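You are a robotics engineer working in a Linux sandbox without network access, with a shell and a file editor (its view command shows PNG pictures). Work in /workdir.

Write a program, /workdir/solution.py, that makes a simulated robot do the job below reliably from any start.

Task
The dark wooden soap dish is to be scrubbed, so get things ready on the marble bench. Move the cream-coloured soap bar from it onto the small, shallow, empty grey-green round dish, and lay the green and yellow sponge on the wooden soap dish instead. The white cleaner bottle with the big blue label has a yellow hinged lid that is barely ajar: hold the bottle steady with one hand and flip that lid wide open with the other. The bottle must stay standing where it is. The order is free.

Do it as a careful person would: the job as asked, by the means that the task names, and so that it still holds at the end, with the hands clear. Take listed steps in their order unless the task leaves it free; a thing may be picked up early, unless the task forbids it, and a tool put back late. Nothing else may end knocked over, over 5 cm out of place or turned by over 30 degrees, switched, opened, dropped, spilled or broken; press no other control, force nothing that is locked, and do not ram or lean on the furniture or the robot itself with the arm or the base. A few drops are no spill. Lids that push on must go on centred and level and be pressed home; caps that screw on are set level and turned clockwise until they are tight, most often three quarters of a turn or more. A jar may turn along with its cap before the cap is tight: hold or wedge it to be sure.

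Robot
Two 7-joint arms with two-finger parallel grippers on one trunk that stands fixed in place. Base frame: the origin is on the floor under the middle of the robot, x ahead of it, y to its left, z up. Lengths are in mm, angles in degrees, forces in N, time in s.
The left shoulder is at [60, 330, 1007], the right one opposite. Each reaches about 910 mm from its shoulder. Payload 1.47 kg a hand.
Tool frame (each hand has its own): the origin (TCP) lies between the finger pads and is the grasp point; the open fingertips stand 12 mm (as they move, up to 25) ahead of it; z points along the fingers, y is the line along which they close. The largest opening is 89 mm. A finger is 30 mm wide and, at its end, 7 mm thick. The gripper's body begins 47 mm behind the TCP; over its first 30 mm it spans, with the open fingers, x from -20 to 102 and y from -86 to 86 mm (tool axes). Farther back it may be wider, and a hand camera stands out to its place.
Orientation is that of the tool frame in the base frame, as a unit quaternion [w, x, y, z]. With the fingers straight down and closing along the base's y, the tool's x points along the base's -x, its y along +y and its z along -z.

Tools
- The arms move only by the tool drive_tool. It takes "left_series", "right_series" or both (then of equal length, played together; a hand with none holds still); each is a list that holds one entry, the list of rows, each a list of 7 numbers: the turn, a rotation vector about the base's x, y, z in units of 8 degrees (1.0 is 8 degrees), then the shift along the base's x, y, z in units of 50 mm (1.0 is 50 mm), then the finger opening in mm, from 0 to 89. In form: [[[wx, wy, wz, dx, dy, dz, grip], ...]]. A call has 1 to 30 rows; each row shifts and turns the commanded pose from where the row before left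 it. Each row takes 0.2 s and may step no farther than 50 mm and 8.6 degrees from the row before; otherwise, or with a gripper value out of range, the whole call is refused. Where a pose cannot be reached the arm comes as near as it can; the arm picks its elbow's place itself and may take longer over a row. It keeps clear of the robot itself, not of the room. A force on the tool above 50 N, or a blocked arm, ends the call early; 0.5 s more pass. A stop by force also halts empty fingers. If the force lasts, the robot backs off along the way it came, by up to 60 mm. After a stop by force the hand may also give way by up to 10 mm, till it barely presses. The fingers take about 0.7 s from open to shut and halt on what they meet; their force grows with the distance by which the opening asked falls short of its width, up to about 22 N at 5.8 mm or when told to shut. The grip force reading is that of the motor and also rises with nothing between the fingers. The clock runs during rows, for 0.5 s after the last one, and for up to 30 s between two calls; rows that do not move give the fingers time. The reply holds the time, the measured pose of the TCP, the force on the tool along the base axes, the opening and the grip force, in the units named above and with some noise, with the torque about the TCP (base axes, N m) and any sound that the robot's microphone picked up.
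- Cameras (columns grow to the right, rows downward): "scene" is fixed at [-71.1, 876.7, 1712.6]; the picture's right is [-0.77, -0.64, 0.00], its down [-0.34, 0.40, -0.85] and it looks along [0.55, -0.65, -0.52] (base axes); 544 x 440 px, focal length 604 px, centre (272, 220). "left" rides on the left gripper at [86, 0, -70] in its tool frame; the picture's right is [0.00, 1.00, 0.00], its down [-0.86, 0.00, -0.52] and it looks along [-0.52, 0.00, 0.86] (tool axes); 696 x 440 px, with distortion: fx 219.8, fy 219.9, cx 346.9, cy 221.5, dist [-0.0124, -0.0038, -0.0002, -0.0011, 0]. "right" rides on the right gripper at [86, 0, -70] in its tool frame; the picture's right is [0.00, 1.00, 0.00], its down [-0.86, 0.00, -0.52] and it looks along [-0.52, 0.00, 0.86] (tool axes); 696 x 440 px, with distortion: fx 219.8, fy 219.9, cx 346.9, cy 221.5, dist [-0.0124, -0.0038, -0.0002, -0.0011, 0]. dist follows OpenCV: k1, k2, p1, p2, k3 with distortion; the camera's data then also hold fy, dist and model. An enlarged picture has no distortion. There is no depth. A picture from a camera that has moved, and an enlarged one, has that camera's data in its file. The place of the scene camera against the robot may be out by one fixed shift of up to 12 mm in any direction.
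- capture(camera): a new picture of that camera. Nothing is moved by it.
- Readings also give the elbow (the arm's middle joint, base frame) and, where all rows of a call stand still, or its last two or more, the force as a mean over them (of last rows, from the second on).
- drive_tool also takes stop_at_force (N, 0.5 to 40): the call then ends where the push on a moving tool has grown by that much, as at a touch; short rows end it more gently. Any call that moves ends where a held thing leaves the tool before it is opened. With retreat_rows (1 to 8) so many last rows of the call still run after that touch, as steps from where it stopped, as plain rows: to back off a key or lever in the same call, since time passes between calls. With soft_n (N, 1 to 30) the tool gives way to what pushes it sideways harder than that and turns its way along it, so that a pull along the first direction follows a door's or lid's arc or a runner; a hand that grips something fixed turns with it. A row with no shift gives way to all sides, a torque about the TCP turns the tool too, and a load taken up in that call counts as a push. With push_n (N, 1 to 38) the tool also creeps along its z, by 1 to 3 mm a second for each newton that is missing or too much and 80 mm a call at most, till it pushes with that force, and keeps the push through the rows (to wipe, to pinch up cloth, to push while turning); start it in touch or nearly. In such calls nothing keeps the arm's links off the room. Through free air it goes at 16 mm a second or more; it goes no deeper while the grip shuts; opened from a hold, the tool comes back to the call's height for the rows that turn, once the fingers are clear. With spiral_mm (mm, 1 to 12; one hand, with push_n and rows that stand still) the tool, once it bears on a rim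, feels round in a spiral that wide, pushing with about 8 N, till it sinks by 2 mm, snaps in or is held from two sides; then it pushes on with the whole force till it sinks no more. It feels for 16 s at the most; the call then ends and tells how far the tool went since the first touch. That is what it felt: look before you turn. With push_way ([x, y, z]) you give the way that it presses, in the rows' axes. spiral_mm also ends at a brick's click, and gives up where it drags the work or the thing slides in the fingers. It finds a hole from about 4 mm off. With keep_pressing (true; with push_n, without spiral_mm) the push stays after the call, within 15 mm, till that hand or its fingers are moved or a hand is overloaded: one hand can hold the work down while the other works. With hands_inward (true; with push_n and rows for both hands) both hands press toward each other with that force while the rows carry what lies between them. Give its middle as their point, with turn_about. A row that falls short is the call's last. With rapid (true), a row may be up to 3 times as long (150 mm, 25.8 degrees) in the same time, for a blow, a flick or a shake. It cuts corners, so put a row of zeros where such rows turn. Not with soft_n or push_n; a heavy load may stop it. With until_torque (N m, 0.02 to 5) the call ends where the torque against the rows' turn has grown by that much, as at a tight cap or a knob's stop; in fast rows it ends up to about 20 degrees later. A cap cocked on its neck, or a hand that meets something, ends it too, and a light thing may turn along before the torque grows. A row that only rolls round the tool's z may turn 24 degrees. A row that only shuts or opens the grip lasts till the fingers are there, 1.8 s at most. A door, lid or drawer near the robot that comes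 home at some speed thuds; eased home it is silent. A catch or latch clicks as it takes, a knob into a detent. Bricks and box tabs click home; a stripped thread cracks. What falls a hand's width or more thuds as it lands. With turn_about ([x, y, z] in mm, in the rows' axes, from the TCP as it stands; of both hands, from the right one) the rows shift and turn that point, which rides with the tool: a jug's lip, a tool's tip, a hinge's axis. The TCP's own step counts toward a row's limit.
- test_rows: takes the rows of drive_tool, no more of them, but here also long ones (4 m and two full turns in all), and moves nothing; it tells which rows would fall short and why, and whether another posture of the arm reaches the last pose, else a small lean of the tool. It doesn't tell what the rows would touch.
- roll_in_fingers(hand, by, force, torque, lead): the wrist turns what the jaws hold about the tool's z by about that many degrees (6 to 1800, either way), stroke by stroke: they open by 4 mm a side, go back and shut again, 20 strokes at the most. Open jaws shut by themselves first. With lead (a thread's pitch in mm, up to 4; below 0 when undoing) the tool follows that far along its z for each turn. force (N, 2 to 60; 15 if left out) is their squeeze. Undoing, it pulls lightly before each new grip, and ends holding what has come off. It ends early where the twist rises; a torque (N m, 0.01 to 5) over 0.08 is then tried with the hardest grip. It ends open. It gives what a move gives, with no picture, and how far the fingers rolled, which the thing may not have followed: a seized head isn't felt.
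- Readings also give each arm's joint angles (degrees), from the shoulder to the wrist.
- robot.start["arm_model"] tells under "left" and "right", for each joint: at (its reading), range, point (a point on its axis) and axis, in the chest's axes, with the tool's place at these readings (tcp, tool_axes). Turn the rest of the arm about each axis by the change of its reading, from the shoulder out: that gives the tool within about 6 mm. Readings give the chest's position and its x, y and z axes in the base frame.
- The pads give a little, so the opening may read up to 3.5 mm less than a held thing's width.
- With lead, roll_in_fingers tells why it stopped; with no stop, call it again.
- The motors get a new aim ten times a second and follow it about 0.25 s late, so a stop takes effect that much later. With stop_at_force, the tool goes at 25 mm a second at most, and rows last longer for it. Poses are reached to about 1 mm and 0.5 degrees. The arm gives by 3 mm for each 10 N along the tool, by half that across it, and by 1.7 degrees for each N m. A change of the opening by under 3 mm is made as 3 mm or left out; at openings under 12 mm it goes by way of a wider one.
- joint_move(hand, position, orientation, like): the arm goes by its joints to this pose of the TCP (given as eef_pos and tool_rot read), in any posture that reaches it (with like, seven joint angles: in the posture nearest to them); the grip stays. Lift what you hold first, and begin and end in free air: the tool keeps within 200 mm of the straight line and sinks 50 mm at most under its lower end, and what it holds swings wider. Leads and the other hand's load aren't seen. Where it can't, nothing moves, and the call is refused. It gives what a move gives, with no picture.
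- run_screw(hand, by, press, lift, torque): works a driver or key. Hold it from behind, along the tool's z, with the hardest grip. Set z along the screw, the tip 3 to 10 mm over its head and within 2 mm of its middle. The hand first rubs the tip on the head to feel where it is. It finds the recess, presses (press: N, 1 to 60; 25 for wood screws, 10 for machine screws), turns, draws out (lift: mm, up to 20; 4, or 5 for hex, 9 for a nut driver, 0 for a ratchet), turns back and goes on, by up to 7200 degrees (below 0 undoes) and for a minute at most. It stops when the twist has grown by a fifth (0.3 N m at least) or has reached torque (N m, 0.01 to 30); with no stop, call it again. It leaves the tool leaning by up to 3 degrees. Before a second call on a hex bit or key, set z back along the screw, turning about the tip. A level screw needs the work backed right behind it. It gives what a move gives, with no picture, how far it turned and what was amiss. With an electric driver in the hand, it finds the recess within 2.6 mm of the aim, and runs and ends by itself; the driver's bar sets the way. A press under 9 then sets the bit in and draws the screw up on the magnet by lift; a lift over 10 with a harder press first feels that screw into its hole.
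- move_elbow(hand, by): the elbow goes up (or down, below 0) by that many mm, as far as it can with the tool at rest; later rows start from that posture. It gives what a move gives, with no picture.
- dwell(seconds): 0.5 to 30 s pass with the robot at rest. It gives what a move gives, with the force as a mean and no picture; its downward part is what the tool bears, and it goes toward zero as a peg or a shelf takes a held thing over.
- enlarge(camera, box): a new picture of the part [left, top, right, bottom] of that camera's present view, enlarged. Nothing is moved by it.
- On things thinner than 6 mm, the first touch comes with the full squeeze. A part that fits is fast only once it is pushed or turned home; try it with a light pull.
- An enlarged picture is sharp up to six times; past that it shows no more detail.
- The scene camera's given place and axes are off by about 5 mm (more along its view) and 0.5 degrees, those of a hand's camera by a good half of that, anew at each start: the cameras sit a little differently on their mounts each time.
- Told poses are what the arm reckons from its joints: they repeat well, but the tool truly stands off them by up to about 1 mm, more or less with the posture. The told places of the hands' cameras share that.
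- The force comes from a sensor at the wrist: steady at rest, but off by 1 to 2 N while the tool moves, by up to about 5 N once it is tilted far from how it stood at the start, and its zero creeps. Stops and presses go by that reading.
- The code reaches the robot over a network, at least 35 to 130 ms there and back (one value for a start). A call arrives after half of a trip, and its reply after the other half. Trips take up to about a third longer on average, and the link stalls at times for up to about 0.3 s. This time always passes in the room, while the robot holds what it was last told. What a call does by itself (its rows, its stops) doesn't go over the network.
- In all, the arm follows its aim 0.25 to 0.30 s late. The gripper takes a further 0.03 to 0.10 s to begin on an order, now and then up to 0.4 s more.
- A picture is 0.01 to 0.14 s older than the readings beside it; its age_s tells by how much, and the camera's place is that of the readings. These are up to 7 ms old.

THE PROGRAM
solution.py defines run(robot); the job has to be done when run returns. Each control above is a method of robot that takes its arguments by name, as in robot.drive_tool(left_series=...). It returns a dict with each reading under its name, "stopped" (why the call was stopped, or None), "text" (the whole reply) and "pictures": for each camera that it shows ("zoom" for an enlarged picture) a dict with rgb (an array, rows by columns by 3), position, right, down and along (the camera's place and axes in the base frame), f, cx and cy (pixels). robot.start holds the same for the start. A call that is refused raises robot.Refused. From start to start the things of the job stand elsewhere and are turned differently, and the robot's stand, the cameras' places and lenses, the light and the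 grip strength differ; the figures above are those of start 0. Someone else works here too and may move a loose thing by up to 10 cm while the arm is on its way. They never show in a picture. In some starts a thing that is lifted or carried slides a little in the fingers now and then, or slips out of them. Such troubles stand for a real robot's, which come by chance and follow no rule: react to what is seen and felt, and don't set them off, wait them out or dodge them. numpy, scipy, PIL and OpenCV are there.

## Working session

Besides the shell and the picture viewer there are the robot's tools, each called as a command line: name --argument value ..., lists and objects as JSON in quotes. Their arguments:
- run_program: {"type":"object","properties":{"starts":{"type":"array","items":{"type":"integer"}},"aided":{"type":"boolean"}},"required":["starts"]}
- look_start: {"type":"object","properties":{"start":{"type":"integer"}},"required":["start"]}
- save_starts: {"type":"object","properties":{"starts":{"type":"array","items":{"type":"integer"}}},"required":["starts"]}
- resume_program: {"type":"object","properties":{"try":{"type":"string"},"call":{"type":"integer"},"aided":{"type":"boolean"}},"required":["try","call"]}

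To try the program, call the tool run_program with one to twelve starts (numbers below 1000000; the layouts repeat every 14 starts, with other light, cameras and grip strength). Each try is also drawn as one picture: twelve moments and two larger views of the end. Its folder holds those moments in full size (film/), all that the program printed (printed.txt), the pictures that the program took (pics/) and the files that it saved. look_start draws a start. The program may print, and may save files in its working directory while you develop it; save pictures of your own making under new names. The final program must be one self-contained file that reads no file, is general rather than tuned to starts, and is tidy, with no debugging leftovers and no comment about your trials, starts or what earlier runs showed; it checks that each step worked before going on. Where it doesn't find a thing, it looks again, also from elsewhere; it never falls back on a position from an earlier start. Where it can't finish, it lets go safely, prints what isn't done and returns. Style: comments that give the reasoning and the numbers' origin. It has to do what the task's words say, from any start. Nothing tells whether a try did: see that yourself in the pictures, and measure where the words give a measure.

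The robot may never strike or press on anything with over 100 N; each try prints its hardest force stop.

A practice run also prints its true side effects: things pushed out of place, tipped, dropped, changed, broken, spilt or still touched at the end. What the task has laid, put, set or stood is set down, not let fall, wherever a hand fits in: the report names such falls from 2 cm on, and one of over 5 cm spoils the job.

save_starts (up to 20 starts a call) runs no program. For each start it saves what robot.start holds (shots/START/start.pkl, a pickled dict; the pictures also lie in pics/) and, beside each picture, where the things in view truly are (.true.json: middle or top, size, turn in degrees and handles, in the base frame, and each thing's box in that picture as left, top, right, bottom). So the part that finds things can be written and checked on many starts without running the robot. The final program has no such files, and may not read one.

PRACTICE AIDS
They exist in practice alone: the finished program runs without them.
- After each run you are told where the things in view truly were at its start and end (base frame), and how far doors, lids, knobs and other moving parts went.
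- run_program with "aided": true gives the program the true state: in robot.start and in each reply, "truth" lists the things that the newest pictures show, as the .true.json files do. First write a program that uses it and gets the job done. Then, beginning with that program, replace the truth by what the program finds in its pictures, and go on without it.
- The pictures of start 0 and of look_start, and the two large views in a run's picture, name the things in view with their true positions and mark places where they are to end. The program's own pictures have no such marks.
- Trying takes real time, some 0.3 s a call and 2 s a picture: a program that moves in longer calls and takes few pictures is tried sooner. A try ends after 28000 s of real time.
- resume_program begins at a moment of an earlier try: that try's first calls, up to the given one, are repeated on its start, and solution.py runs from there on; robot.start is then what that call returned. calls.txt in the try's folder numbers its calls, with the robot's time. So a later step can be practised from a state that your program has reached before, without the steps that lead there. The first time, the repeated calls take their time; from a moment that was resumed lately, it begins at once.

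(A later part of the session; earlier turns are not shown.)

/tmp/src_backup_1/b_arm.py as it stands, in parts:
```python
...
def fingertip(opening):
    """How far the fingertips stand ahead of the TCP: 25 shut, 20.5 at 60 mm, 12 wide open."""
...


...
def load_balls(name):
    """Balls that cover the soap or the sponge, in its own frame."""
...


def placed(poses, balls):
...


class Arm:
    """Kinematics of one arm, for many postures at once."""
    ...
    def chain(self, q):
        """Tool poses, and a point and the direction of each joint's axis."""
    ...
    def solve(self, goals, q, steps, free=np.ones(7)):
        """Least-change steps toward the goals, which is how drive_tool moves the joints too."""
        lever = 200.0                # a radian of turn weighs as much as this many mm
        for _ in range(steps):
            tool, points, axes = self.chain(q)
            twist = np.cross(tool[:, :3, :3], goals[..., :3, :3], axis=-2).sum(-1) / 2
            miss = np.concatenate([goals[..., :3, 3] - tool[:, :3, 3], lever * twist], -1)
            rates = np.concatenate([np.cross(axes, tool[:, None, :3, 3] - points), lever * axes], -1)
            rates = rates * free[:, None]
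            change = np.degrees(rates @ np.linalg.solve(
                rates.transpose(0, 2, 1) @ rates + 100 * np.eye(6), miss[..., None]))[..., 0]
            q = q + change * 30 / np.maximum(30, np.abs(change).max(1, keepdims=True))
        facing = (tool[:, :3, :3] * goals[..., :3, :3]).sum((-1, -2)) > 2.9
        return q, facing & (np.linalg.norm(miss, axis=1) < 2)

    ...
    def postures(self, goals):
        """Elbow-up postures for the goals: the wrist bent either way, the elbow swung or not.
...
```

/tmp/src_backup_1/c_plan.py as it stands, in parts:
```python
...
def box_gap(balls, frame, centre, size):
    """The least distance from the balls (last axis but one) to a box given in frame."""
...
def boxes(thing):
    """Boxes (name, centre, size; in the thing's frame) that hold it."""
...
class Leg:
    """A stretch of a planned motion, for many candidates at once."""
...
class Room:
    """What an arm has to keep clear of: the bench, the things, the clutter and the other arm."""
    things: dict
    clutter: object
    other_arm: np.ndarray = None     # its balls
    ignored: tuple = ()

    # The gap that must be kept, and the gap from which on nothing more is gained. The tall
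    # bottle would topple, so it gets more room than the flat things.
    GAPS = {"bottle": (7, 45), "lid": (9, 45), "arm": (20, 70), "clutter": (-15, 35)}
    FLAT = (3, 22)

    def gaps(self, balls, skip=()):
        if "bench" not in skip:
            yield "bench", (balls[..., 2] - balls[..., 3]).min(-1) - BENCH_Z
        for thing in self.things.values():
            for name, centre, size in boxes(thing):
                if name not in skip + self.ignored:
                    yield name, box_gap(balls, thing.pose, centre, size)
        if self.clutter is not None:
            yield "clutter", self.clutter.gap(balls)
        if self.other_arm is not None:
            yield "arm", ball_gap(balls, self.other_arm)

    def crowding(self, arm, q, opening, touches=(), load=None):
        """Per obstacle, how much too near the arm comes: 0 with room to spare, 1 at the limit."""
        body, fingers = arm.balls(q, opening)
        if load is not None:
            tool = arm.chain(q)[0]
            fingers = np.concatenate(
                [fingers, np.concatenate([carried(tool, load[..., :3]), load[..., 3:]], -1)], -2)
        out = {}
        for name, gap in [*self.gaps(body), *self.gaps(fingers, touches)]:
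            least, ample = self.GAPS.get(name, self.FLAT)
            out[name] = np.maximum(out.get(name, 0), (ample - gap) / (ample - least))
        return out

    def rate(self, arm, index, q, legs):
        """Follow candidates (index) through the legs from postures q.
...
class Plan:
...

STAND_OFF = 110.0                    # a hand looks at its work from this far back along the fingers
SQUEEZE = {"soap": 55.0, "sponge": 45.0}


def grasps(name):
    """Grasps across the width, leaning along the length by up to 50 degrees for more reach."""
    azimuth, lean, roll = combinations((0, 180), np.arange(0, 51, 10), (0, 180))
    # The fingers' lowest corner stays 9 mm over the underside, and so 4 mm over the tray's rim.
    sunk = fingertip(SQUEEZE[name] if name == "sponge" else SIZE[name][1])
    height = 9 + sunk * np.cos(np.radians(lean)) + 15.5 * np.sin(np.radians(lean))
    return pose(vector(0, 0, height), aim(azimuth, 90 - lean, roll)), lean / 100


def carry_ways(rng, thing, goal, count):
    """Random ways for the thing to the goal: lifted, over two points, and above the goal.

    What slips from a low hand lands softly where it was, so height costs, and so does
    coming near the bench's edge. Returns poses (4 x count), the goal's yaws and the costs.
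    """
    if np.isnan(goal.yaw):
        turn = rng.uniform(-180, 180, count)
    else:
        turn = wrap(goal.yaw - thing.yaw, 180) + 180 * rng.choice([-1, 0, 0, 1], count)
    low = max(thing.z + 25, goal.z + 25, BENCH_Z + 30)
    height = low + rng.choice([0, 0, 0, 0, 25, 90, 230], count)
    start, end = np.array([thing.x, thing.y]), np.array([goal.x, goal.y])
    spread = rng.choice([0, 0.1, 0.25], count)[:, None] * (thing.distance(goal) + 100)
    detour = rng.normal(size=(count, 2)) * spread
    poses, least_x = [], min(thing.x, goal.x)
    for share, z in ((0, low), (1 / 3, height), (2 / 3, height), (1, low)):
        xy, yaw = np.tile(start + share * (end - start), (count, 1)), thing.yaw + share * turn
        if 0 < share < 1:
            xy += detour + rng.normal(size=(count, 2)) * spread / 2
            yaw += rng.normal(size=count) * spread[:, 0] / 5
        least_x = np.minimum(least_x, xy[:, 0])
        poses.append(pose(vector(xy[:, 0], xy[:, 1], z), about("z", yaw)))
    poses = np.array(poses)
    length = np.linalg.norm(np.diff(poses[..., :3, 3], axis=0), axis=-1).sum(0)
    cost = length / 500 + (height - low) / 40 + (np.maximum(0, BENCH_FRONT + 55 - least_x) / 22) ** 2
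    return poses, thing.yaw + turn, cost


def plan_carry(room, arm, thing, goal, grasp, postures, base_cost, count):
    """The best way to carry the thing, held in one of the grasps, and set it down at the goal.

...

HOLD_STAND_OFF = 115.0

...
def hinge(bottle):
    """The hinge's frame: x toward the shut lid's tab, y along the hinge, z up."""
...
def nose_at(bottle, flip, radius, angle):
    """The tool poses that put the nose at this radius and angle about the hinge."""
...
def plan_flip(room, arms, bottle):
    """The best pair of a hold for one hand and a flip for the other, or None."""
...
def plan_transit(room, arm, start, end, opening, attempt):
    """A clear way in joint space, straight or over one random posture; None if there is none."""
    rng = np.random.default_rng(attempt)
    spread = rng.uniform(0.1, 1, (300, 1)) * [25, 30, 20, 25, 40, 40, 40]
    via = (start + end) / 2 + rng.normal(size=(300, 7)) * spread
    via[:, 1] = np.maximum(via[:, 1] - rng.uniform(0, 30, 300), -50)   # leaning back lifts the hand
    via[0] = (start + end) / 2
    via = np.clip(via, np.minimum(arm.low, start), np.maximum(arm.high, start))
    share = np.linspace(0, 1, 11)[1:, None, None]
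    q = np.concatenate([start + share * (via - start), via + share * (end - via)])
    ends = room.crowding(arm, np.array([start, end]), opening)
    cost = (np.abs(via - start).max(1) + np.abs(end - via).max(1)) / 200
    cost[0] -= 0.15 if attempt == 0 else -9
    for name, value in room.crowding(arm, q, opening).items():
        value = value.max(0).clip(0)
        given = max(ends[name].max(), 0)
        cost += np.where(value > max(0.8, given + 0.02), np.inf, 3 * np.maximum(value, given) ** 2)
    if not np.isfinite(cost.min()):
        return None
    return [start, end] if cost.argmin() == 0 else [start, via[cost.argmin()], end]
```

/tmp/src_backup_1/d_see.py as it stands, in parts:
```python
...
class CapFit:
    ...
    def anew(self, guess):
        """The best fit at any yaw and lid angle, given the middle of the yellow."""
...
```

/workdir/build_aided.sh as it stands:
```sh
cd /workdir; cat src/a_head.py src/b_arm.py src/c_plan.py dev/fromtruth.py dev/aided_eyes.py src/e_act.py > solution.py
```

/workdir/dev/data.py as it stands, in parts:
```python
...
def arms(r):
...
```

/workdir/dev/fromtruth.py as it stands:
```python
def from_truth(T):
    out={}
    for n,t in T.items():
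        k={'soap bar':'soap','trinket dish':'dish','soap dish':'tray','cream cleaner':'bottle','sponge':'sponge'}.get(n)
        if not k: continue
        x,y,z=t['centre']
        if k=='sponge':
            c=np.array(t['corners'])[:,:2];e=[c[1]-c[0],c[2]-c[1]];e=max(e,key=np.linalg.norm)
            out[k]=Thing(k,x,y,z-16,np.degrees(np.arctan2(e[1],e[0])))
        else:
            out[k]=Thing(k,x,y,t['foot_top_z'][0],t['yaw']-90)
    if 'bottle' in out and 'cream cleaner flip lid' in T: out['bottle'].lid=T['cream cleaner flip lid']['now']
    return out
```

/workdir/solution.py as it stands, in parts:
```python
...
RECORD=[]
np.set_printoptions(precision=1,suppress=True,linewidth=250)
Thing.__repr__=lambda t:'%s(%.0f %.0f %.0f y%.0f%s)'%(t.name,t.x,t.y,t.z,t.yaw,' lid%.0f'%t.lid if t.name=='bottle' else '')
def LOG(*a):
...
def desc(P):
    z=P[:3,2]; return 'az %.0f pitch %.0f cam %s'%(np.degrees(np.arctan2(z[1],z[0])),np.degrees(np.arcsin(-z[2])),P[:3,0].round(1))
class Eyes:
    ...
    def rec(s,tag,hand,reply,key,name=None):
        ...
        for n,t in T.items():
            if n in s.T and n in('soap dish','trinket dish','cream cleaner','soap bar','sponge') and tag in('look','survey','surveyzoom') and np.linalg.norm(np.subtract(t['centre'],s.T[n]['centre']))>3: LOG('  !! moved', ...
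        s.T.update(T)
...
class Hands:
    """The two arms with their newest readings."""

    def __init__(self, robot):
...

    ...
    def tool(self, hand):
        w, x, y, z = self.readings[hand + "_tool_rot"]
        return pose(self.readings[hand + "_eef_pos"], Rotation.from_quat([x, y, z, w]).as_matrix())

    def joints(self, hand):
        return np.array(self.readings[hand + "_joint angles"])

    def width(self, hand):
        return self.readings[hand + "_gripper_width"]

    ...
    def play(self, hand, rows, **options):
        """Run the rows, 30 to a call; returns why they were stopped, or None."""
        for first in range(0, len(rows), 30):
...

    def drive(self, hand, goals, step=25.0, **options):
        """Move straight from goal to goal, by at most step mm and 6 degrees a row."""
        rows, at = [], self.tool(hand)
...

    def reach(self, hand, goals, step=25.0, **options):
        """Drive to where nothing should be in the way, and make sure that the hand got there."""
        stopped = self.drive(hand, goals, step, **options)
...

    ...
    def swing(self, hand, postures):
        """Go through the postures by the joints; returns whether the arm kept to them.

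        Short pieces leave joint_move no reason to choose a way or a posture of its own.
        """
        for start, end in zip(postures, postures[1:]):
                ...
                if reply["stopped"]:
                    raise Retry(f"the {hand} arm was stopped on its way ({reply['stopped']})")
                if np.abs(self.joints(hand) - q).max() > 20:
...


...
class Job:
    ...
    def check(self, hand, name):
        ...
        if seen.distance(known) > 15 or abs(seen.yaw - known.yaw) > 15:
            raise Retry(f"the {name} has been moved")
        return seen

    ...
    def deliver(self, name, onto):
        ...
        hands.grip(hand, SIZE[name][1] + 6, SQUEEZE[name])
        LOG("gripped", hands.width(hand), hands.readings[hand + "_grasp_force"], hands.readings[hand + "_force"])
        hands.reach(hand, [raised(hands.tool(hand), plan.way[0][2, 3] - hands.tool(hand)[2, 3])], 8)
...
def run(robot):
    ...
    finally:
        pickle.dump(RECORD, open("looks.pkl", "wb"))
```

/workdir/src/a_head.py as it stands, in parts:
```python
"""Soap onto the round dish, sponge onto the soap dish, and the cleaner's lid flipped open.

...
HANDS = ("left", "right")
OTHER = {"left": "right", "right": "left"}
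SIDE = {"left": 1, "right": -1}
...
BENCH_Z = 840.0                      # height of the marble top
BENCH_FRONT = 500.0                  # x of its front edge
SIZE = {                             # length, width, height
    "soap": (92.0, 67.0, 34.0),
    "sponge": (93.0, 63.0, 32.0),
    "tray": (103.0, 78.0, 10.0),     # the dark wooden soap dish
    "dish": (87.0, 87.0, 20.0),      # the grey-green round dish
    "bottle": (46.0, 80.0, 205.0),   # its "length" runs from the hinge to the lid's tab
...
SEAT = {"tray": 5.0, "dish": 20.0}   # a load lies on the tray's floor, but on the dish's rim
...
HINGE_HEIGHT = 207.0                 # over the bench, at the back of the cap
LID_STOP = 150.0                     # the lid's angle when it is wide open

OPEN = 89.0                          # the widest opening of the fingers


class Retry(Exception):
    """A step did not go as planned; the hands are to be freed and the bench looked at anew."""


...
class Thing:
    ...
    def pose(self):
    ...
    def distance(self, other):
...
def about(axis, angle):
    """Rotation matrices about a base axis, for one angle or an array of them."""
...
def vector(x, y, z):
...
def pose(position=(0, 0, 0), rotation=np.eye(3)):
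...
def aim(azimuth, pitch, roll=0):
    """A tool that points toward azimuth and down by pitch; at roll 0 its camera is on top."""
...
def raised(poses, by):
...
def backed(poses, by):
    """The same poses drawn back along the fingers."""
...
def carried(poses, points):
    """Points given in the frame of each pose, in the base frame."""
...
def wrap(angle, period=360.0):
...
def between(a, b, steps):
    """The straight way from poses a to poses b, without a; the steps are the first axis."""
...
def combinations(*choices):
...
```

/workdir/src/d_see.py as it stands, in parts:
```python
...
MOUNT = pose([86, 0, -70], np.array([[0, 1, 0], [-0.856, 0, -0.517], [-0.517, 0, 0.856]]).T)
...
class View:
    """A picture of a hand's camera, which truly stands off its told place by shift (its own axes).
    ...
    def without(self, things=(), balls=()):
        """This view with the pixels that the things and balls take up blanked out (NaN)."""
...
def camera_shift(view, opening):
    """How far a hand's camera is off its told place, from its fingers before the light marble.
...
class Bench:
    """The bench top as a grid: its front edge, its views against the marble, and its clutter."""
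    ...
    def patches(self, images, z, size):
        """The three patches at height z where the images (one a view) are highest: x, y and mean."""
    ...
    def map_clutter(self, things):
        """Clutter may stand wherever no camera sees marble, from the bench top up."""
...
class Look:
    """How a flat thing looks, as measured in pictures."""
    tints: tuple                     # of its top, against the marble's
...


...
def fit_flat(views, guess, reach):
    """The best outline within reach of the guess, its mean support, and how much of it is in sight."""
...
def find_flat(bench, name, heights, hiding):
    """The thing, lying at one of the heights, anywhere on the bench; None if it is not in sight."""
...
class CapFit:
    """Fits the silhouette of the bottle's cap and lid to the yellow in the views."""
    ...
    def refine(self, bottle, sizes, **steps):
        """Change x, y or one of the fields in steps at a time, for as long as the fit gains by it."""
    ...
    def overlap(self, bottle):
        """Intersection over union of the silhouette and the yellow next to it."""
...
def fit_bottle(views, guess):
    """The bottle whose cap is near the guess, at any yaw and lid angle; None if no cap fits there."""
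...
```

```bash
cd /workdir && python - <<'E'
a=open('src/a_head.py').read()
a=a.replace("BENCH_FRONT = 500.0                  # x of its front edge\n","")
a=a.replace('''OPEN = 89.0                          # the widest opening of the fingers
''','''OPEN = 89.0                          # the widest opening of the fingers
# The openings asked to hold a load: the full force on the slippery soap, about 8 N on the sponge.
SQUEEZE = {"soap": 55.0, "sponge": 42.0}

RANDOM = np.random.default_rng(0)    # for the planners' samples
''')
open('src/a_head.py','w').write(a)

s=open('src/c_plan.py').read()
s=s.replace('''    things: dict
    clutter: object
''','''    things: dict
    bench: object                    # a Bench, or None until it has been seen
''')
s=s.replace('''        if self.clutter is not None:
            yield "clutter", self.clutter.gap(balls)''','''        if self.bench is not None:
            yield "clutter", self.bench.gap(balls)''')
s=s.replace('''    # bottle would topple, so it gets more room than the flat things.
''','''    # bottle would topple, so it gets more room than the flat things; the clutter's map
    # overstates heights, so it may be grazed.
''')
s=s.replace('''    def crowding(self''','''    def near_by(self, thing):
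        """What the fingers that hold the thing cannot help coming close to."""
        return (thing.name, "bench", *(name for name in SEAT if name in self.things
                                       and self.things[name].distance(thing) < ON_TOP))

    def crowding(self''')
s=s.replace('SQUEEZE = {"soap": 55.0, "sponge": 45.0}\n','')
s=s[:s.index('def grasps(name)')]+'''def grasps(name):
    """Grasps across the width, leaning along the length for more reach, and their costs.

    The fingers' lowest corner stays 9 mm over the underside, and so 4 mm over the tray's rim,
    or, less gladly, high enough to clear the dish. A camera under a leaning hand sees poorly.
    """
    azimuth, lean, roll, clear = combinations((0, 180), np.arange(0, 51, 10), (0, 180), (9, 24))
    sunk = fingertip(SQUEEZE[name] if name == "sponge" else SIZE[name][1])
    height = clear + sunk * np.cos(np.radians(lean)) + 15.5 * np.sin(np.radians(lean))
    cost = lean / 100 + (roll == 180) * (lean / 40) ** 2 + 6 * (clear > 9)
    return pose(vector(0, 0, height), aim(azimuth, 90 - lean, roll)), cost


def carry_ways(bench, thing, goal, count):
    """Random ways for the thing to the goal: lifted, over two points, and above the goal.

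    What slips from a low hand lands softly where it was, so height costs, and so does
    coming near the bench's edge. Returns poses (4 x count), the goal's yaws and the costs.
    """
    if np.isnan(goal.yaw):
        turn = RANDOM.uniform(-180, 180, count)
    else:
        turn = wrap(goal.yaw - thing.yaw, 180) + 180 * RANDOM.choice([-1, 0, 0, 1], count)
    low = max(thing.z + 25, goal.z + 25, BENCH_Z + 30)
    height = low + RANDOM.choice([0, 0, 0, 0, 25, 90, 230], count)
    start, end = np.array([thing.x, thing.y]), np.array([goal.x, goal.y])
    spread = RANDOM.choice([0, 0.1, 0.25], count)[:, None] * (thing.distance(goal) + 100)
    detour = RANDOM.normal(size=(count, 2)) * spread
    poses, least_x = [], min(thing.x, goal.x)
    for share, z in ((0, low), (1 / 3, height), (2 / 3, height), (1, low)):
        xy, yaw = np.tile(start + share * (end - start), (count, 1)), thing.yaw + share * turn
        if 0 < share < 1:
            xy += detour + RANDOM.normal(size=(count, 2)) * spread / 2
            yaw += RANDOM.normal(size=count) * spread[:, 0] / 5
        least_x = np.minimum(least_x, xy[:, 0])
        poses.append(pose(vector(xy[:, 0], xy[:, 1], z), about("z", yaw)))
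    poses = np.array(poses)
    length = np.linalg.norm(np.diff(poses[..., :3, 3], axis=0), axis=-1).sum(0)
    cost = length / 500 + (height - low) / 40 + (np.maximum(0, bench.front + 45 - least_x) / 20) ** 2
    return poses, thing.yaw + turn, cost


def plan_move(room, arm, hand, thing, goal, count):
    """Choose grasp, posture and way together, since the grasp decides how far the arm reaches."""
    grasp, grasp_cost = grasps(thing.name)
    at = thing.pose @ grasp
    index, first = arm.postures(backed(at, STAND_OFF))
    room = replace(room, things={**room.things, thing.name: thing})
    legs = [Leg(between(backed(at, STAND_OFF), at, 3), OPEN, room.near_by(thing))]
    rows, cost, q = room.rate(arm, index, first, legs)
    if not len(rows):
        return None
    # Draw the ways' grasps, the cheaper ones more often.
    cost = cost + grasp_cost[index[rows]]
    odds = 1 / (3 + cost - cost.min()) ** 2
    pick = RANDOM.choice(len(rows), count, p=odds / odds.sum())
    grasp, first = grasp[index[rows[pick]]], first[rows[pick]]
    way, yaw, way_cost = carry_ways(room.bench, thing, goal, count)
    way, down = way @ grasp, pose([goal.x, goal.y, goal.z], about("z", yaw)) @ grasp
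    load, held = placed(np.linalg.inv(grasp), load_balls(thing.name)), SQUEEZE[thing.name]
    steps = int(np.clip(thing.distance(goal) / 130 + 2, 3, 6))
    legs = [Leg(way[:1], held, room.near_by(thing), load),
            *(Leg(between(a, b, steps), held, (), load) for a, b in zip(way, way[1:])),
            Leg(down[None], held, room.near_by(goal), load),
            Leg(between(down, backed(down, 80), 2), OPEN, room.near_by(goal))]
    rows, rated, _ = replace(room, ignored=(thing.name,)).rate(arm, np.arange(count), q[pick], legs)
    if not len(rows):
        return None
    total = rated + way_cost[rows] + cost[pick[rows]]
    best = rows[total.argmin()]
    return Plan(hand, total.min(), first[best], grasp[best], way[:, best], replace(goal, yaw=yaw[best]))


def resting_places(room, thing, goal):
    """Bare spots where the thing could change hands, those with the least detour first."""
    x = room.bench.front + RANDOM.uniform(55, 270, 400)
    y = RANDOM.uniform(min(thing.y, goal.y) - 100, max(thing.y, goal.y) + 60, 400)
    yaw = RANDOM.uniform(-90, 90, 400)
    balls = placed(pose(vector(x, y, BENCH_Z), about("z", yaw)), load_balls(thing.name))
    gap = np.min([gap for _, gap in room.gaps(balls, (thing.name, "bench"))], 0)
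    detour = np.hypot(x - thing.x, y - thing.y) + np.hypot(x - goal.x, y - goal.y)
    # Both arms reach best near the middle.
    order = np.argsort(detour + 0.5 * np.abs(y) + RANDOM.uniform(0, 150, 400))
    return [Thing(thing.name, x[i], y[i], BENCH_Z, yaw[i]) for i in order if gap[i] > 25]


def plan_delivery(rooms, arms, thing, goal):
    """The next move toward the goal: straight there, or to a spot where a hand can take it on."""
    def best_move(start, end, count):
        plans = [plan_move(rooms[hand], arms[hand], hand, start, end, count) for hand in HANDS]
        return min(filter(None, plans), key=lambda plan: plan.cost, default=None)

    best = best_move(thing, goal, 3000)
    least = best.cost if best else np.inf
    relay = 1.5                      # the cost of setting down and picking up once more
    for spot in resting_places(replace(rooms["left"], other_arm=None), thing, goal)[:40]:
        if least < 4.5:              # roomy enough to search no further
            break
        second = best_move(spot, goal, 500)
        if second and second.cost + relay < least:
            first = best_move(thing, spot, 500)
            if first and first.cost + relay + second.cost < least:
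                best, least = first, first.cost + relay + second.cost
    return best


'''+s[s.index('HOLD_STAND_OFF = 115.0'):]
s=s.replace('''    rng = np.random.default_rng(attempt)
    spread = rng.uniform''','''    spread = rng.uniform''').replace('rng.','RANDOM.')
s=s.replace('STAND_OFF = 110.0                    # a hand looks at its work from this far back along the fingers\n','STAND_OFF = 110.0                    # a hand looks at its work from this far back along the fingers\nON_TOP = 35.0                        # a load whose middle is this near to a dish\'s lies on it\n')
open('src/c_plan.py','w').write(s)
E
cat > src/e_act.py <<'E'
# ---------------------------------------------------------------- working the robot

class Hands:
    """The two arms with their newest readings."""

    def __init__(self, robot):
        self.robot, self.readings = robot, dict(robot.start)
        self.arms = {hand: Arm(robot.start, hand) for hand in HANDS}
        self.asked = {hand: OPEN for hand in HANDS}

    def call(self, control, **arguments):
        reply = getattr(self.robot, control)(**arguments)
        self.readings.update(reply)
        return reply

    def tool(self, hand):
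        w, x, y, z = self.readings[hand + "_tool_rot"]
        return pose(self.readings[hand + "_eef_pos"], Rotation.from_quat([x, y, z, w]).as_matrix())

    def joints(self, hand):
        return np.array(self.readings[hand + "_joint angles"])

    def width(self, hand):
        return self.readings[hand + "_gripper_width"]

    def holds(self, hand):
        """Empty fingers reach the opening asked; even the sponge keeps them over 1 mm wider."""
        return self.width(hand) > self.asked[hand] + 0.7

    def balls(self, hand):
        return np.concatenate(self.arms[hand].balls(self.joints(hand), min(self.width(hand), OPEN)))

    def play(self, hand, rows, **options):
        """Run the rows, 30 to a call; returns why they were stopped, or None."""
        for first in range(0, len(rows), 30):
            series = {hand + "_series": [np.array(rows[first:first + 30], float).tolist()]}
            stopped = self.call("drive_tool", **series, **options)["stopped"]
            if stopped:
                DEBUG("stopped", hand, stopped)
                return stopped
        return None

    def drive(self, hand, goals, step, **options):
        """Move straight from goal to goal, by at most step mm and 6 degrees a row."""
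        rows, at = [], self.tool(hand)
        for goal in goals:
            shift = goal[:3, 3] - at[:3, 3]
            turn = Rotation.from_matrix(goal[:3, :3] @ at[:3, :3].T).as_rotvec(degrees=True)
            count = int(max(np.linalg.norm(shift) / step, np.linalg.norm(turn) / 6)) + 1
            rows += count * [[*turn / count / 8, *shift / count / 50, self.asked[hand]]]
            at = goal
        # The arm follows 0.3 s late; a still row lets it arrive before it is read.
        return self.play(hand, rows + [[0] * 6 + [self.asked[hand]]], **options)

    def reach(self, hand, goals, step, **options):
        """Drive to where nothing should be in the way, and make sure that the hand got there."""
        stopped = self.drive(hand, goals, step, **options)
        miss = np.linalg.norm(self.tool(hand)[:3, 3] - goals[-1][:3, 3])
        if stopped or miss > 5:
            raise Retry(f"the {hand} hand ended {miss:.0f} mm short ({stopped or 'out of reach'})")

    def grip(self, hand, *openings):
        self.asked[hand] = openings[-1]
        self.play(hand, [[0] * 6 + [opening] for opening in (*openings, openings[-1])])

    def swing(self, hand, postures):
        """Go through the postures by the joints; returns whether the arm kept to them.

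        Short pieces leave joint_move no reason to choose a way or a posture of its own.
        """
        for start, end in zip(postures, postures[1:]):
            for q in np.linspace(start, end, int(np.abs(end - start).max() / 40) + 2)[1:]:
                tool = self.arms[hand].chain(q)[0]
                x, y, z, w = Rotation.from_matrix(tool[:3, :3]).as_quat().tolist()
                try:
                    reply = self.call("joint_move", hand=hand, position=tool[:3, 3].tolist(),
                                      orientation=[w, x, y, z], like=q.tolist())
                except self.robot.Refused:
                    DEBUG("refused", q)
                    return False
                if reply["stopped"]:
                    raise Retry(f"the {hand} arm was stopped on its way ({reply['stopped']})")
                if np.abs(self.joints(hand) - q).max() > 20:
                    DEBUG("strayed", q, self.joints(hand))
                    return False
        return True


class Eyes:
    """The cameras on the two hands. They are nearer and truer than the scene camera."""

    def __init__(self, hands):
        self.hands = hands
        self.shift = {hand: np.zeros(3) for hand in HANDS}

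    def calibrate(self, hand):
        """Find the camera's true place; returns whether the fingers stood out well enough for it."""
        picture = self.hands.call("capture", camera=hand)["pictures"][hand]
        shift, clearness = camera_shift(View(picture, np.zeros(3)), self.hands.width(hand))
        DEBUG("calibrate", hand, shift, round(clearness, 2))
        if clearness > 0.8:
            self.shift[hand] = shift
        return clearness > 0.8

    def view(self, hand, centre=None, radius=None):
        """A new view, enlarged round a centre that looks small, with the arms blanked out."""
        box, depth = None, np.inf
        if centre is not None:
            lens = self.hands.robot.start["pictures"][hand]
            *across, depth = carried(np.linalg.inv(self.hands.tool(hand) @ MOUNT), [centre])[0]
            scale = lens["f"] / max(depth, 1)
            pixel, size = np.multiply(across, scale) + [lens["cx"], lens["cy"]], lens["rgb"].shape[1::-1]
            if radius * scale < 170 and (pixel > 0).all() and (pixel < size).all():
                box = np.clip([pixel - radius * scale, pixel + radius * scale], 0, size).astype(int).ravel().tolist()
        if box:
            picture = self.hands.call("enlarge", camera=hand, box=box)["pictures"]["zoom"]
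        else:
            picture = self.hands.call("capture", camera=hand)["pictures"][hand]
        view = View(picture, self.shift[hand])
        balls = np.concatenate([self.hands.balls(each) for each in HANDS])
        depths = view.depth(balls[:, :3])
        return view.without(balls=balls[(depths > balls[:, 3] + 10) & (depths < depth)])

    def survey(self, known):
        """The bench and the things on it, from both cameras. known is how they lay before."""
        bench = Bench([self.view(hand) for hand in HANDS])
        yellow = [np.float32(view.tints[..., 2] > 0.6) for view in bench.views]
        x, y, _ = next(bench.patches(yellow, BENCH_Z + HINGE_HEIGHT, 24))
        bottle = fit_bottle([self.view(hand, (x, y, BENCH_Z + 130), 130) for hand in HANDS],
                            Thing("bottle", x, y, BENCH_Z, 0.0))
        things = {"bottle": bottle} if bottle else {}
        for name in ("sponge", "soap", "dish", "tray"):      # those that may hide others come first
            heights = [BENCH_Z] if name in SEAT else [BENCH_Z + 3, BENCH_Z + SEAT["dish"]]
            thing = find_flat(bench, name, heights, things.values()) or covered(name, things, known)
            if thing:
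                things[name] = thing
        for name in things.keys() & SQUEEZE.keys():
            # What a load lies on tells its height better than the pictures do.
            views = [view.without(hiding(things, name)) for view in bench.views]
            things[name] = fit_flat(views, replace(things[name], z=resting_height(things, name)), 12)[0]
        bench.map_clutter(things.values())
        return bench, things

    def measure(self, things, name, cameras):
        """The thing's place anew, how well it fits there (0 to 1), and how much of it is in sight."""
        known = things[name]
        if name == "bottle":
            cap = CapFit([self.view(hand, hinge(known)[:3, 3], 100) for hand in cameras], known)
            bottle = cap.refine(known, (8, 4, 2, 1, 0.4), lid=3)
            return bottle, cap.overlap(bottle), 1.0
        views = [self.view(hand, known.pose[:3, 3], 100).without(hiding(things, name)) for hand in cameras]
        return fit_flat(views, known, 48)


def hiding(things, name):
    """The other things that stand high enough to hide part of this one."""
    return [thing for thing in things.values() if thing.name != name and thing.name not in SEAT]


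def covered(name, things, known):
    """A dish that is nowhere in sight is under a load: the one that is, or was, at its last place."""
    if name not in known:
        # As the task says, the soap is on the tray to begin with.
        first = name == "tray" and "soap" in things
        return replace(things["soap"], name=name, z=BENCH_Z) if first else None
    dish, loads = known[name], [load for load in SQUEEZE if name in SEAT and load in things]
    if any(things[load].distance(dish) < ON_TOP for load in loads):
        return dish
    for load in loads:
        if load in known and known[load].distance(dish) < ON_TOP:    # they were moved together
            return replace(things[load], name=name, z=BENCH_Z)
    return dish if any(things[load].distance(dish) < 2 * ON_TOP for load in loads) else None


def resting_height(things, name):
    """A load lies on a dish, on the bench, or aslant with one end on a rim."""
    load = replace(things[name], z=BENCH_Z - 10)     # its balls' middles are then level with the rims
    for dish in things.keys() & SEAT.keys():
        if things[dish].distance(load) < ON_TOP:
            return BENCH_Z + SEAT[dish]
    for dish in things.keys() & SEAT.keys():
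        if box_gap(placed(load.pose, load_balls(name)), things[dish].pose, *boxes(things[dish])[0][1:]) < -8:
            return BENCH_Z + 0.6 * SIZE[dish][2]
    return BENCH_Z


# ---------------------------------------------------------------- the job

STEPS = {"soap": "the soap is not on the round dish",
         "sponge": "the sponge is not on the wooden soap dish",
         "bottle": "the bottle's lid is not wide open"}
ONTO = {"soap": "dish", "sponge": "tray"}


class Job:
    # Poses (position, azimuth, pitch) of the left hand, mirrored for the right. All are 150 mm
    # or more above the bottle. A nearly level hand has the marble behind its fingers.
    LEVEL = (((520, 230, 1220), 0, 10), ((520, 230, 1220), 20, 5), ((540, 330, 1220), -15, 10))
    LOOKOUTS = (((470, 200, 1220), 0, 50), ((540, 340, 1260), 0, 55), ((500, 130, 1300), 0, 50))
    PARKED = ((480, 440, 1230), -10, 45)

    def __init__(self, robot):
        self.hands = Hands(robot)
        self.arms, self.eyes = self.hands.arms, Eyes(self.hands)
        self.bench, self.things, self.last_seen = None, {}, {}

    def posture(self, hand, position, azimuth, pitch):
        """The posture with the least twist in the arm for one of the poses above."""
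        goal = pose(np.multiply(position, [1, SIDE[hand], 1]), aim(azimuth * SIDE[hand], pitch))
        q = self.arms[hand].postures(goal[None])[1]
        return q[np.abs(q[:, [2, 4, 6]]).sum(1).argmin()]

    def transit(self, hand, posture):
        for attempt in range(6):
            start = self.hands.joints(hand)
            if np.abs(start - posture).max() < 5:
                return
            room = Room(self.last_seen | self.things, self.bench, self.hands.balls(OTHER[hand]))
            way = plan_transit(room, self.arms[hand], start, posture, OPEN, attempt)
            if way is None or attempt: DEBUG("transit", hand, attempt, way)
            if way is not None and self.hands.swing(hand, way):
                return
        raise Retry(f"there is no clear way for the {hand} arm")

    def park(self, hand):
        self.transit(hand, self.posture(hand, *self.PARKED))

    def calibrate(self):
        """Without a clear picture of its fingers a camera keeps its told place, good to about 3 mm."""
        for hand in HANDS:
            for place in self.LEVEL:
                self.transit(hand, self.posture(hand, *place))
                if self.eyes.calibrate(hand):
                    break

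    def survey(self):
        """Look over the bench, and again from other places for as long as a thing is missing."""
        self.last_seen |= self.things
        views = []
        for place in self.LOOKOUTS:
            for hand in HANDS:
                self.transit(hand, self.posture(hand, *place))
            views.append(self.eyes.survey(self.last_seen))
            self.bench, self.things = max(views, key=lambda seen: len(seen[1]))
            DEBUG("survey", self.bench.front, ERRORS(self, self.things.values()))
            if len(self.things) == len(SIZE):
                return

    def done(self, name):
        """Whether the last survey showed this thing as the task wants it."""
        thing = self.things.get(name)
        if name == "bottle":
            return thing is not None and thing.lid > LID_STOP - 20   # the fit reads up to 10 low
        dish = self.things.get(ONTO[name])
        if thing is None or dish is None:
            return False
        # Two measurements of 4 mm each lie between a load that is seated and what is seen of it.
        return thing.distance(dish) < 12 and (name == "soap" or abs(wrap(thing.yaw - dish.yaw, 180)) < 15)

    def possible(self, name):
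        """Whether the things for this step are in sight, and no other load lies on its dish."""
        if name == "bottle":
            return name in self.things
        dish = self.things.get(ONTO[name])
        return name in self.things and dish is not None and all(
            self.things[load].distance(dish) > 2 * ON_TOP for load in ONTO if load != name and load in self.things)

    def check(self, name, *cameras):
        """Measure the thing anew; a plan made for it holds only if it has stayed where it was."""
        known = self.things[name]
        seen, fit, sight = self.eyes.measure(self.things, name, cameras)
        DEBUG("  check", cameras, ERRORS(self, [seen]), round(fit, 2), round(sight, 2), "moved", round(seen.distance(known), 1))
        if fit < 0.45 or sight < 0.3:
            raise Retry(f"the {name} is not to be seen where it was")
        self.things[name] = seen
        if seen.distance(known) > 15 or abs(seen.yaw - known.yaw) > 15:
            raise Retry(f"the {name} has been moved")
        return seen

    def deliver(self, name):
        """Bring the load to its dish, or to a spot on the way where it can be gripped anew."""
        dish = self.things[ONTO[name]]
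        seat = Thing(name, dish.x, dish.y, dish.z + SEAT[dish.name], dish.yaw if dish.name == "tray" else np.nan)
        rooms = {OTHER[hand]: Room(self.things, self.bench, np.concatenate(arm.balls(self.posture(hand, *self.PARKED), OPEN)))
                 for hand, arm in self.arms.items()}
        plan = plan_delivery(rooms, self.arms, self.things[name], seat)
        if plan is None:
            raise Retry(f"there is no clear way for the {name}")
        hand = plan.hand
        DEBUG("plan", name, hand, round(plan.cost, 1), plan.goal, desc(self.things[name].pose @ plan.grasp), plan.way[:, :3, 3].round().tolist())
        self.park(OTHER[hand])
        self.transit(hand, plan.posture)
        for back in (45, 0):         # with a fresh look before each stretch
            self.hands.reach(hand, [backed(self.check(name, hand).pose @ plan.grasp, back)], 25, stop_at_force=6)
        self.hands.grip(hand, SIZE[name][1] + 6, SQUEEZE[name])
        DEBUG("gripped", self.hands.width(hand), self.hands.readings[hand + "_grasp_force"])
        if not self.hands.holds(hand):
            raise Retry(f"the fingers missed the {name}")
        self.carry(plan, dish if plan.goal.distance(seat) < 1 else None)

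    def carry(self, plan, dish):
        """Take the gripped load to the plan's goal; if that fails, put it back where it was."""
        hand, name, hands = plan.hand, plan.goal.name, self.hands
        origin, passed = self.things[name], []
        lifted = raised(hands.tool(hand), plan.way[0, 2, 3] - hands.tool(hand)[2, 3])
        try:
            for stage, goal in enumerate([lifted, *plan.way[1:]]):
                hands.reach(hand, [goal], 20 if stage else 8)
                passed.append(goal)
                carried_pose = hands.tool(hand) @ np.linalg.inv(plan.grasp)
                self.things[name] = Thing(name, *carried_pose[:3, 3], np.degrees(np.arctan2(*carried_pose[1::-1, 0])))
                if not hands.holds(hand):
                    raise Retry(f"the {name} slipped out")
                if dish and stage >= 2:
                    self.check_dish(dish)
        except Retry:
            if hands.holds(hand):
                hands.drive(hand, passed[::-1], 20)
                self.set_down(hand, origin, plan.grasp)
            raise
        self.set_down(hand, plan.goal, plan.grasp)

    def check_dish(self, dish):
        seen, fit, sight = self.eyes.measure(self.things, dish.name, HANDS)
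        DEBUG("  dish", ERRORS(self, [seen]), round(fit, 2), round(sight, 2), "moved", round(seen.distance(dish), 1))

    def set_down(self, hand, goal, grasp):
        """Lower the load till it bears, down to the bench if need be, let go and draw back."""
        hands = self.hands
        lowest = raised(hands.tool(hand), BENCH_Z + grasp[2, 3] - 3 - hands.tool(hand)[2, 3])
        stopped = hands.drive(hand, [lowest], 2, stop_at_force=3)
        DEBUG("down", stopped, (hands.tool(hand) - goal.pose @ grasp)[:3, 3], hands.readings[hand + "_force"], hands.width(hand))
        hands.grip(hand, OPEN)
        self.things[goal.name] = goal
        hands.reach(hand, [backed(hands.tool(hand), 80)], 15)

    def open_lid(self):
        plans = plan_flip(Room(self.things, self.bench), self.arms, self.things["bottle"])
        if plans is None:
            raise Retry("there is no clear way to the bottle for both hands")
        hold, flip = plans
        DEBUG("hold", hold.hand, round(hold.cost, 1), desc(hold.grasp), hold.grasp[:3, 3], "flip", desc(flip.grasp))
        self.park(flip.hand)
        self.hold_bottle(hold)
        self.flip_lid(flip)
        self.park(flip.hand)
        self.hands.grip(hold.hand, min(self.hands.width(hold.hand) + 8, OPEN), OPEN)
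        self.hands.reach(hold.hand, [backed(self.hands.tool(hold.hand), HOLD_STAND_OFF)], 15)

    def hold_bottle(self, plan):
        hand, hands = plan.hand, self.hands
        self.transit(hand, plan.posture)
        for back in (55, 0):         # this hand tells left from right, the parked one the distance
            hands.reach(hand, [backed(self.check("bottle", *HANDS).pose @ plan.grasp, back)], 25, stop_at_force=6)
        # The fingers pause just short of the bottle, so as to meet it slowly.
        across = SIZE["bottle"][int(abs(plan.grasp[1, 1]) > 0.7)]
        hands.grip(hand, min(across + 8, OPEN), across + 3, across - 8)
        DEBUG("held", hands.width(hand), hands.readings[hand + "_grasp_force"], hands.readings[hand + "_force"])
        if abs(hands.width(hand) - across) > 5:
            raise Retry("the fingers did not close squarely on the bottle")

    def flip_lid(self, plan):
        """Slide a finger into the gap and take the lid round its hinge to the stop."""
        hand, hands = plan.hand, self.hands
        self.transit(hand, plan.posture)
        bottle = self.check("bottle", hand)
        # Along their closing line the holding fingers know the bottle's middle to a millimetre.
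        holder = hands.tool(OTHER[hand])
        line = holder[:2, 1]
        x, y = [bottle.x, bottle.y] + line * (line @ (holder[:2, 3] - [bottle.x, bottle.y]))
        bottle = replace(bottle, x=x, y=y)
        DEBUG("  felt", ERRORS(self, [bottle]))
        hands.reach(hand, [nose_at(bottle, plan.grasp, 58, 9)], 15)
        sweep = [(34, 16)] + [(31, angle) for angle in range(30, 121, 10)]
        hands.reach(hand, [nose_at(bottle, plan.grasp, *place) for place in sweep], 3, stop_at_force=8)
        # The lid runs about 7 degrees ahead of the nose, and a light touch tells its stop.
        stopped = hands.drive(hand, [nose_at(bottle, plan.grasp, 31, angle) for angle in (130, 137, 144)], 2, stop_at_force=4)
        DEBUG("flipped", stopped, hands.readings[hand + "_force"])
        self.things["bottle"] = replace(bottle, lid=LID_STOP)
        away = raised(hands.tool(hand), 45)
        hands.reach(hand, [away, backed(away, 70)], 15)

    def free_hands(self):
        """Draw the hands out of their work, an empty one first so that the bottle stays held."""
        for hand in sorted(HANDS, key=self.hands.holds):
            if self.hands.asked[hand] < OPEN:
                self.hands.grip(hand, OPEN)
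            if self.hands.tool(hand)[2, 3] < BENCH_Z + 300:
                self.hands.drive(hand, [backed(self.hands.tool(hand), 70)], 15, stop_at_force=10)


def run(robot):
    job = Job(robot)
    SETUP(job)
    failures = dict.fromkeys(STEPS, 0)
    # Three steps, two changes of hands and the closing survey take six rounds; the rest are spare.
    for attempt in range(16):
        step = None
        try:
            if attempt == 0:
                job.calibrate()
            job.survey()
            steps = [name for name in STEPS if not job.done(name) and job.possible(name) and failures[name] < 5]
            if not steps or attempt == 15:
                break
            step = min(steps, key=failures.get)
            job.open_lid() if step == "bottle" else job.deliver(step)
        except (Retry, robot.Refused) as trouble:
            print("Looking again:", trouble)
            DEBUG("RETRY", trouble)
            if step:
                failures[step] += 1
            job.free_hands()
    undone = [text for name, text in STEPS.items() if not job.done(name)]
    print("Not done: " + "; ".join(undone) if undone else "Done: soap and sponge are in place and the lid is open.")
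    FINISH(job)
E
cat > dev/debug.py <<'E'
import pickle,time
np.set_printoptions(precision=1,suppress=True,linewidth=250)
Thing.__repr__=lambda t:'%s(%.0f %.0f %.0f y%.0f%s)'%(t.name,t.x,t.y,t.z,t.yaw,' lid%.0f'%t.lid if t.name=='bottle' else '')
_J=[]; RECORD=[]; _T={}
def DEBUG(*a):
    with open('log.txt','a') as f: print('%5.0f'%(_J[0].hands.readings['t'] if _J else 0),*a,file=f)
def desc(P):
    z=P[:3,2]; return 'az %.0f pitch %.0f cam %s'%(np.degrees(np.arctan2(z[1],z[0])),np.degrees(np.arcsin(-z[2])),P[:3,0].round(1))
def SETUP(job):
    _J.append(job); call=job.hands.call
    def wrapped(control,**k):
        r=call(control,**k)
        if control in('capture','enlarge'):
            for t in r.get('truth',[]):
                n=t['name']
                if n in _T and n in('soap dish','trinket dish','cream cleaner') and np.linalg.norm(np.subtract(t['centre'],_T[n]['centre']))>4: DEBUG('  !! moved',n,_T[n]['centre'],t['centre'])
                _T[n]=t
            RECORD.append(dict(hand=k['camera'],fn=[f.f_code.co_name for f in (sys._getframe(1),sys._getframe(2),sys._getframe(3),sys._getframe(4),sys._getframe(5))],pic=list(r['pictures'].values())[0],T=dict(_T),things={n:vars(t).copy() for n,t in job.things.items()},shift=job.eyes.shift[k['camera']],S={k:v for k,v in job.hands.readings.items() if k not in('pictures','truth','text')}))
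        return r
    job.hands.call=wrapped
import sys
def ERRORS(job,things):
    T=from_truth(_T); out=[]
    for t in things:
        s=repr(t)
        if t.name in T:
            u=T[t.name]; s+='[%.1f %.1f %.0f y%.0f%s]'%(t.x-u.x,t.y-u.y,t.z-u.z,0 if t.name=='dish' else wrap(t.yaw-u.yaw,360 if t.name=='bottle' else 180),' lid%.0f'%u.lid if t.name=='bottle' else '')
        out.append(s)
    return ' '.join(out)
def FINISH(job):
    pickle.dump(RECORD,open('looks.pkl','wb'))
E
cat > build_dev.sh <<'E'
cd /workdir; cat src/a_head.py src/b_arm.py src/c_plan.py src/d_see.py src/e_act.py dev/fromtruth.py dev/debug.py > solution.py
E
sh build_dev.sh; cat > /tmp/p0.py <<'E'
exec(open('solution.py').read())
class R: pass
for s in list(range(28)):
    r=R(); r.start=pickle.load(open(f'shots/{s}/start.pkl','rb')); j=Job(r); o=[]
    for h in HANDS:
        Q=[j.hands.joints(h)]+[j.posture(h,*p) for p in (*j.LEVEL,*j.LOOKOUTS,j.PARKED)]
        if s==0: print(np.array(Q))
        w=plan_transit(Room({},None,j.hands.balls(OTHER[h])),j.arms[h],Q[0],Q[1],OPEN,0)
        q=np.concatenate([np.linspace(a,b,20) for a,b in zip(w,w[1:])]); b=np.concatenate(j.arms[h].balls(q,OPEN),1).reshape(-1,4); b=b[b[:,0]+b[:,3]>480]
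        o.append((len(w),round((b[:,2]-b[:,3]).min())))
    print(s,o,end=' ')
E
python /tmp/p0.py
```

```text
[[  44.4  -15.7   -0.5   85.2   -0.1  110.5 -136.1]
 [ -13.5  -37.2   35.   147.4   46.6  -15.   -22.5]
 [  44.8   -7.4    0.   126.8   81.7  -65.7  -59.9]
 [ -26.9  -20.8    0.   134.8  -78.1  -42.3   65.3]
 [  24.5  -33.7    0.   122.1  -18.9   55.7   30.2]
 [  -1.6  -20.6    0.   103.5    1.    62.    -1.8]
 [ -16.4  -23.5   35.    96.2   -0.    65.3   20.9]
 [  31.7  -46.2  -35.   123.   -18.2   52.2   -9.1]]
[[  38.1  -12.2    2.9   71.6    0.7  120.6 -138.7]
 [ -13.5  -37.2   35.   147.4   46.7  -15.   -22.6]
 [  44.8   -7.4    0.   126.9   81.6  -65.7  -59.9]
 [ -26.9  -20.8    0.   134.8  -78.1  -42.2   65.3]
 [  24.5  -33.7    0.   122.1  -18.9   55.7   30.2]
 [  -1.6  -20.6    0.   103.6    1.    62.    -1.8]
 [ -16.4  -23.5   35.    96.2   -0.    65.3   20.9]
 [  31.7  -46.2  -35.   123.   -18.2   52.2   -9.1]]
0 [(3, 1125), (3, 1203)] 1 [(2, 1203), (3, 1203)] 2 [(3, 1203), (3, 1203)] 3 [(3, 1203), (3, 1153)] 4 [(3, 1119), (3, 1068)] 5 [(2, 1174), (3, 1203)] 6 [(3, 1203), (2, 1178)] 7 [(3, 1203), (3, 1203)] 8 [(2, 1193), (2, 1189)] 9 [(3, 1203), (3, 1203)] 10 [(2, 1185), (3, 1176)] 11 [(2, 1174), (3, 1191)] 12 [(3, 1203), (3, 1203)] 13 [(2, 1203), (2, 1203)] 14 [(2, 1203), (3, 1203)] 15 [(3, 1203), (2, 1203)] 16 [(3, 1203), (2, 1182)] 17 [(3, 1203), (3, 1203)] 18 [(3, 1203), (3, 1203)] 19 [(2, 1176), (3, 1203)] 20 [(3, 1154), (2, 1203)] 21 [(3, 1203), (3, 1203)] 22 [(2, 1203), (2, 1203)] 23 [(2, 1198), (2, 1185)] 24 [(2, 1203), (3, 1203)] 25 [(3, 1203), (3, 1203)] 26 [(3, 1203), (3, 1203)] 27 [(3, 1203), (3, 1203)] 
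```

```bash
cd /workdir && cat > /tmp/p1.py <<'E'
exec(open('solution.py').read())
class R: pass
r=R(); r.start=pickle.load(open(f'shots/0/start.pkl','rb')); j=Job(r); A=j.arms['left']
for q in ([10,-30,0,105,0,37,0],[10,-40,0,120,0,32,0],[10,-45,0,125,0,30,0],[0,-45,0,125,0,30,0],[20,-45,0,125,0,30,0],[10,-50,0,130,0,28,0]):
    T=A.chain(np.array(q,float))[0]; C=T@MOUNT; o=[]
    for p in ((15,51,12),(-15,44,-14),(15,-51,12),(-15,-44,-14)):
        d=carried(T,[p])[0]-C[:3,3]; o.append((C[:3,3]+d*(840-C[2,3])/d[2])[:2].round())
    print(q,T[:3,3],desc(T),o)
E
python /tmp/p1.py
```

```text
[10, -30, 0, 105, 0, 37, 0] [ 519.8  249.  1428.4] az -10 pitch 22 cam [ 0.4 -0.1  0.9] [array([ 774., -168.]), array([525., -23.]), array([901., 554.]), array([618., 502.])]
[10, -40, 0, 120, 0, 32, 0] [ 486.2  254.9 1378.9] az -10 pitch 22 cam [ 0.4 -0.1  0.9] [array([ 720., -132.]), array([489.,   3.]), array([838., 539.]), array([575., 491.])]
[10, -45, 0, 125, 0, 30, 0] [ 465.2  258.6 1374. ] az -10 pitch 20 cam [ 0.3 -0.1  0.9] [array([ 720., -135.]), array([486.,   5.]), array([839., 542.]), array([572., 490.])]
[0, -45, 0, 125, 0, 30, 0] [ 471.5  330.1 1374. ] az -0 pitch 20 cam [ 0.3 -0.   0.9] [array([791., -14.]), array([536.,  84.]), array([791., 674.]), array([536., 577.])]
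[20, -45, 0, 125, 0, 30, 0] [ 446.7  189.3 1374. ] az -20 pitch 20 cam [ 0.3 -0.1  0.9] [array([ 629., -243.]), array([423., -64.]), array([864., 403.]), array([592., 399.])]
[10, -50, 0, 130, 0, 28, 0] [ 445.2  262.1 1367.3] az -10 pitch 18 cam [ 0.3 -0.1  1. ] [array([ 720., -138.]), array([484.,   7.]), array([841., 544.]), array([569., 489.])]
```

```bash
cd /workdir && sed -i 's/^for q in .*/for q in ([12,-35,0,112,0,25,0],[12,-45,0,122,0,25,0],[12,-25,0,102,0,25,0],[12,-15,0,140,0,-25,0],[12,-20,0,145,0,-25,0],[25,-25,0,98,0,25,0],[0,-35,0,112,0,25,0]):/' /tmp/p1.py && python /tmp/p1.py
```

```text
[12, -35, 0, 112, 0, 25, 0] [ 498.5  236.8 1452.6] az -12 pitch 12 cam [ 0.2 -0.   1. ] [array([ 888., -275.]), array([603., -75.]), array([1063.,  546.]), array([721., 479.])]
[12, -45, 0, 122, 0, 25, 0] [ 454.4  246.2 1426.8] az -12 pitch 12 cam [ 0.2 -0.   1. ] [array([ 828., -246.]), array([553., -54.]), array([996., 544.]), array([667., 480.])]
[12, -25, 0, 102, 0, 25, 0] [ 546.2  226.7 1470.2] az -12 pitch 12 cam [ 0.2 -0.   1. ] [array([ 947., -298.]), array([654., -93.]), array([1125.,  543.]), array([775., 475.])]
[12, -15, 0, 140, 0, -25, 0] [ 603.8  214.4 1202.6] az -12 pitch 10 cam [ 0.2 -0.   1. ] [array([ 858., -124.]), array([667.,  12.]), array([974., 420.]), array([744., 374.])]
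[12, -20, 0, 145, 0, -25, 0] [ 578.6  219.8 1199.3] az -12 pitch 10 cam [ 0.2 -0.   1. ] [array([ 831., -116.]), array([641.,  19.]), array([946., 424.]), array([718., 378.])]
[25, -25, 0, 98, 0, 25, 0] [ 498.1  125.7 1509.8] az -25 pitch 8 cam [ 0.1 -0.1  1. ] [array([ 849., -564.]), array([ 580., -257.]), array([1253.,  300.]), array([844., 309.])]
[0, -35, 0, 112, 0, 25, 0] [ 508.3  330.1 1452.6] az -0 pitch 12 cam [ 0.2 -0.   1. ] [array([996., -89.]), array([675.,  47.]), array([996., 749.]), array([675., 614.])]
```

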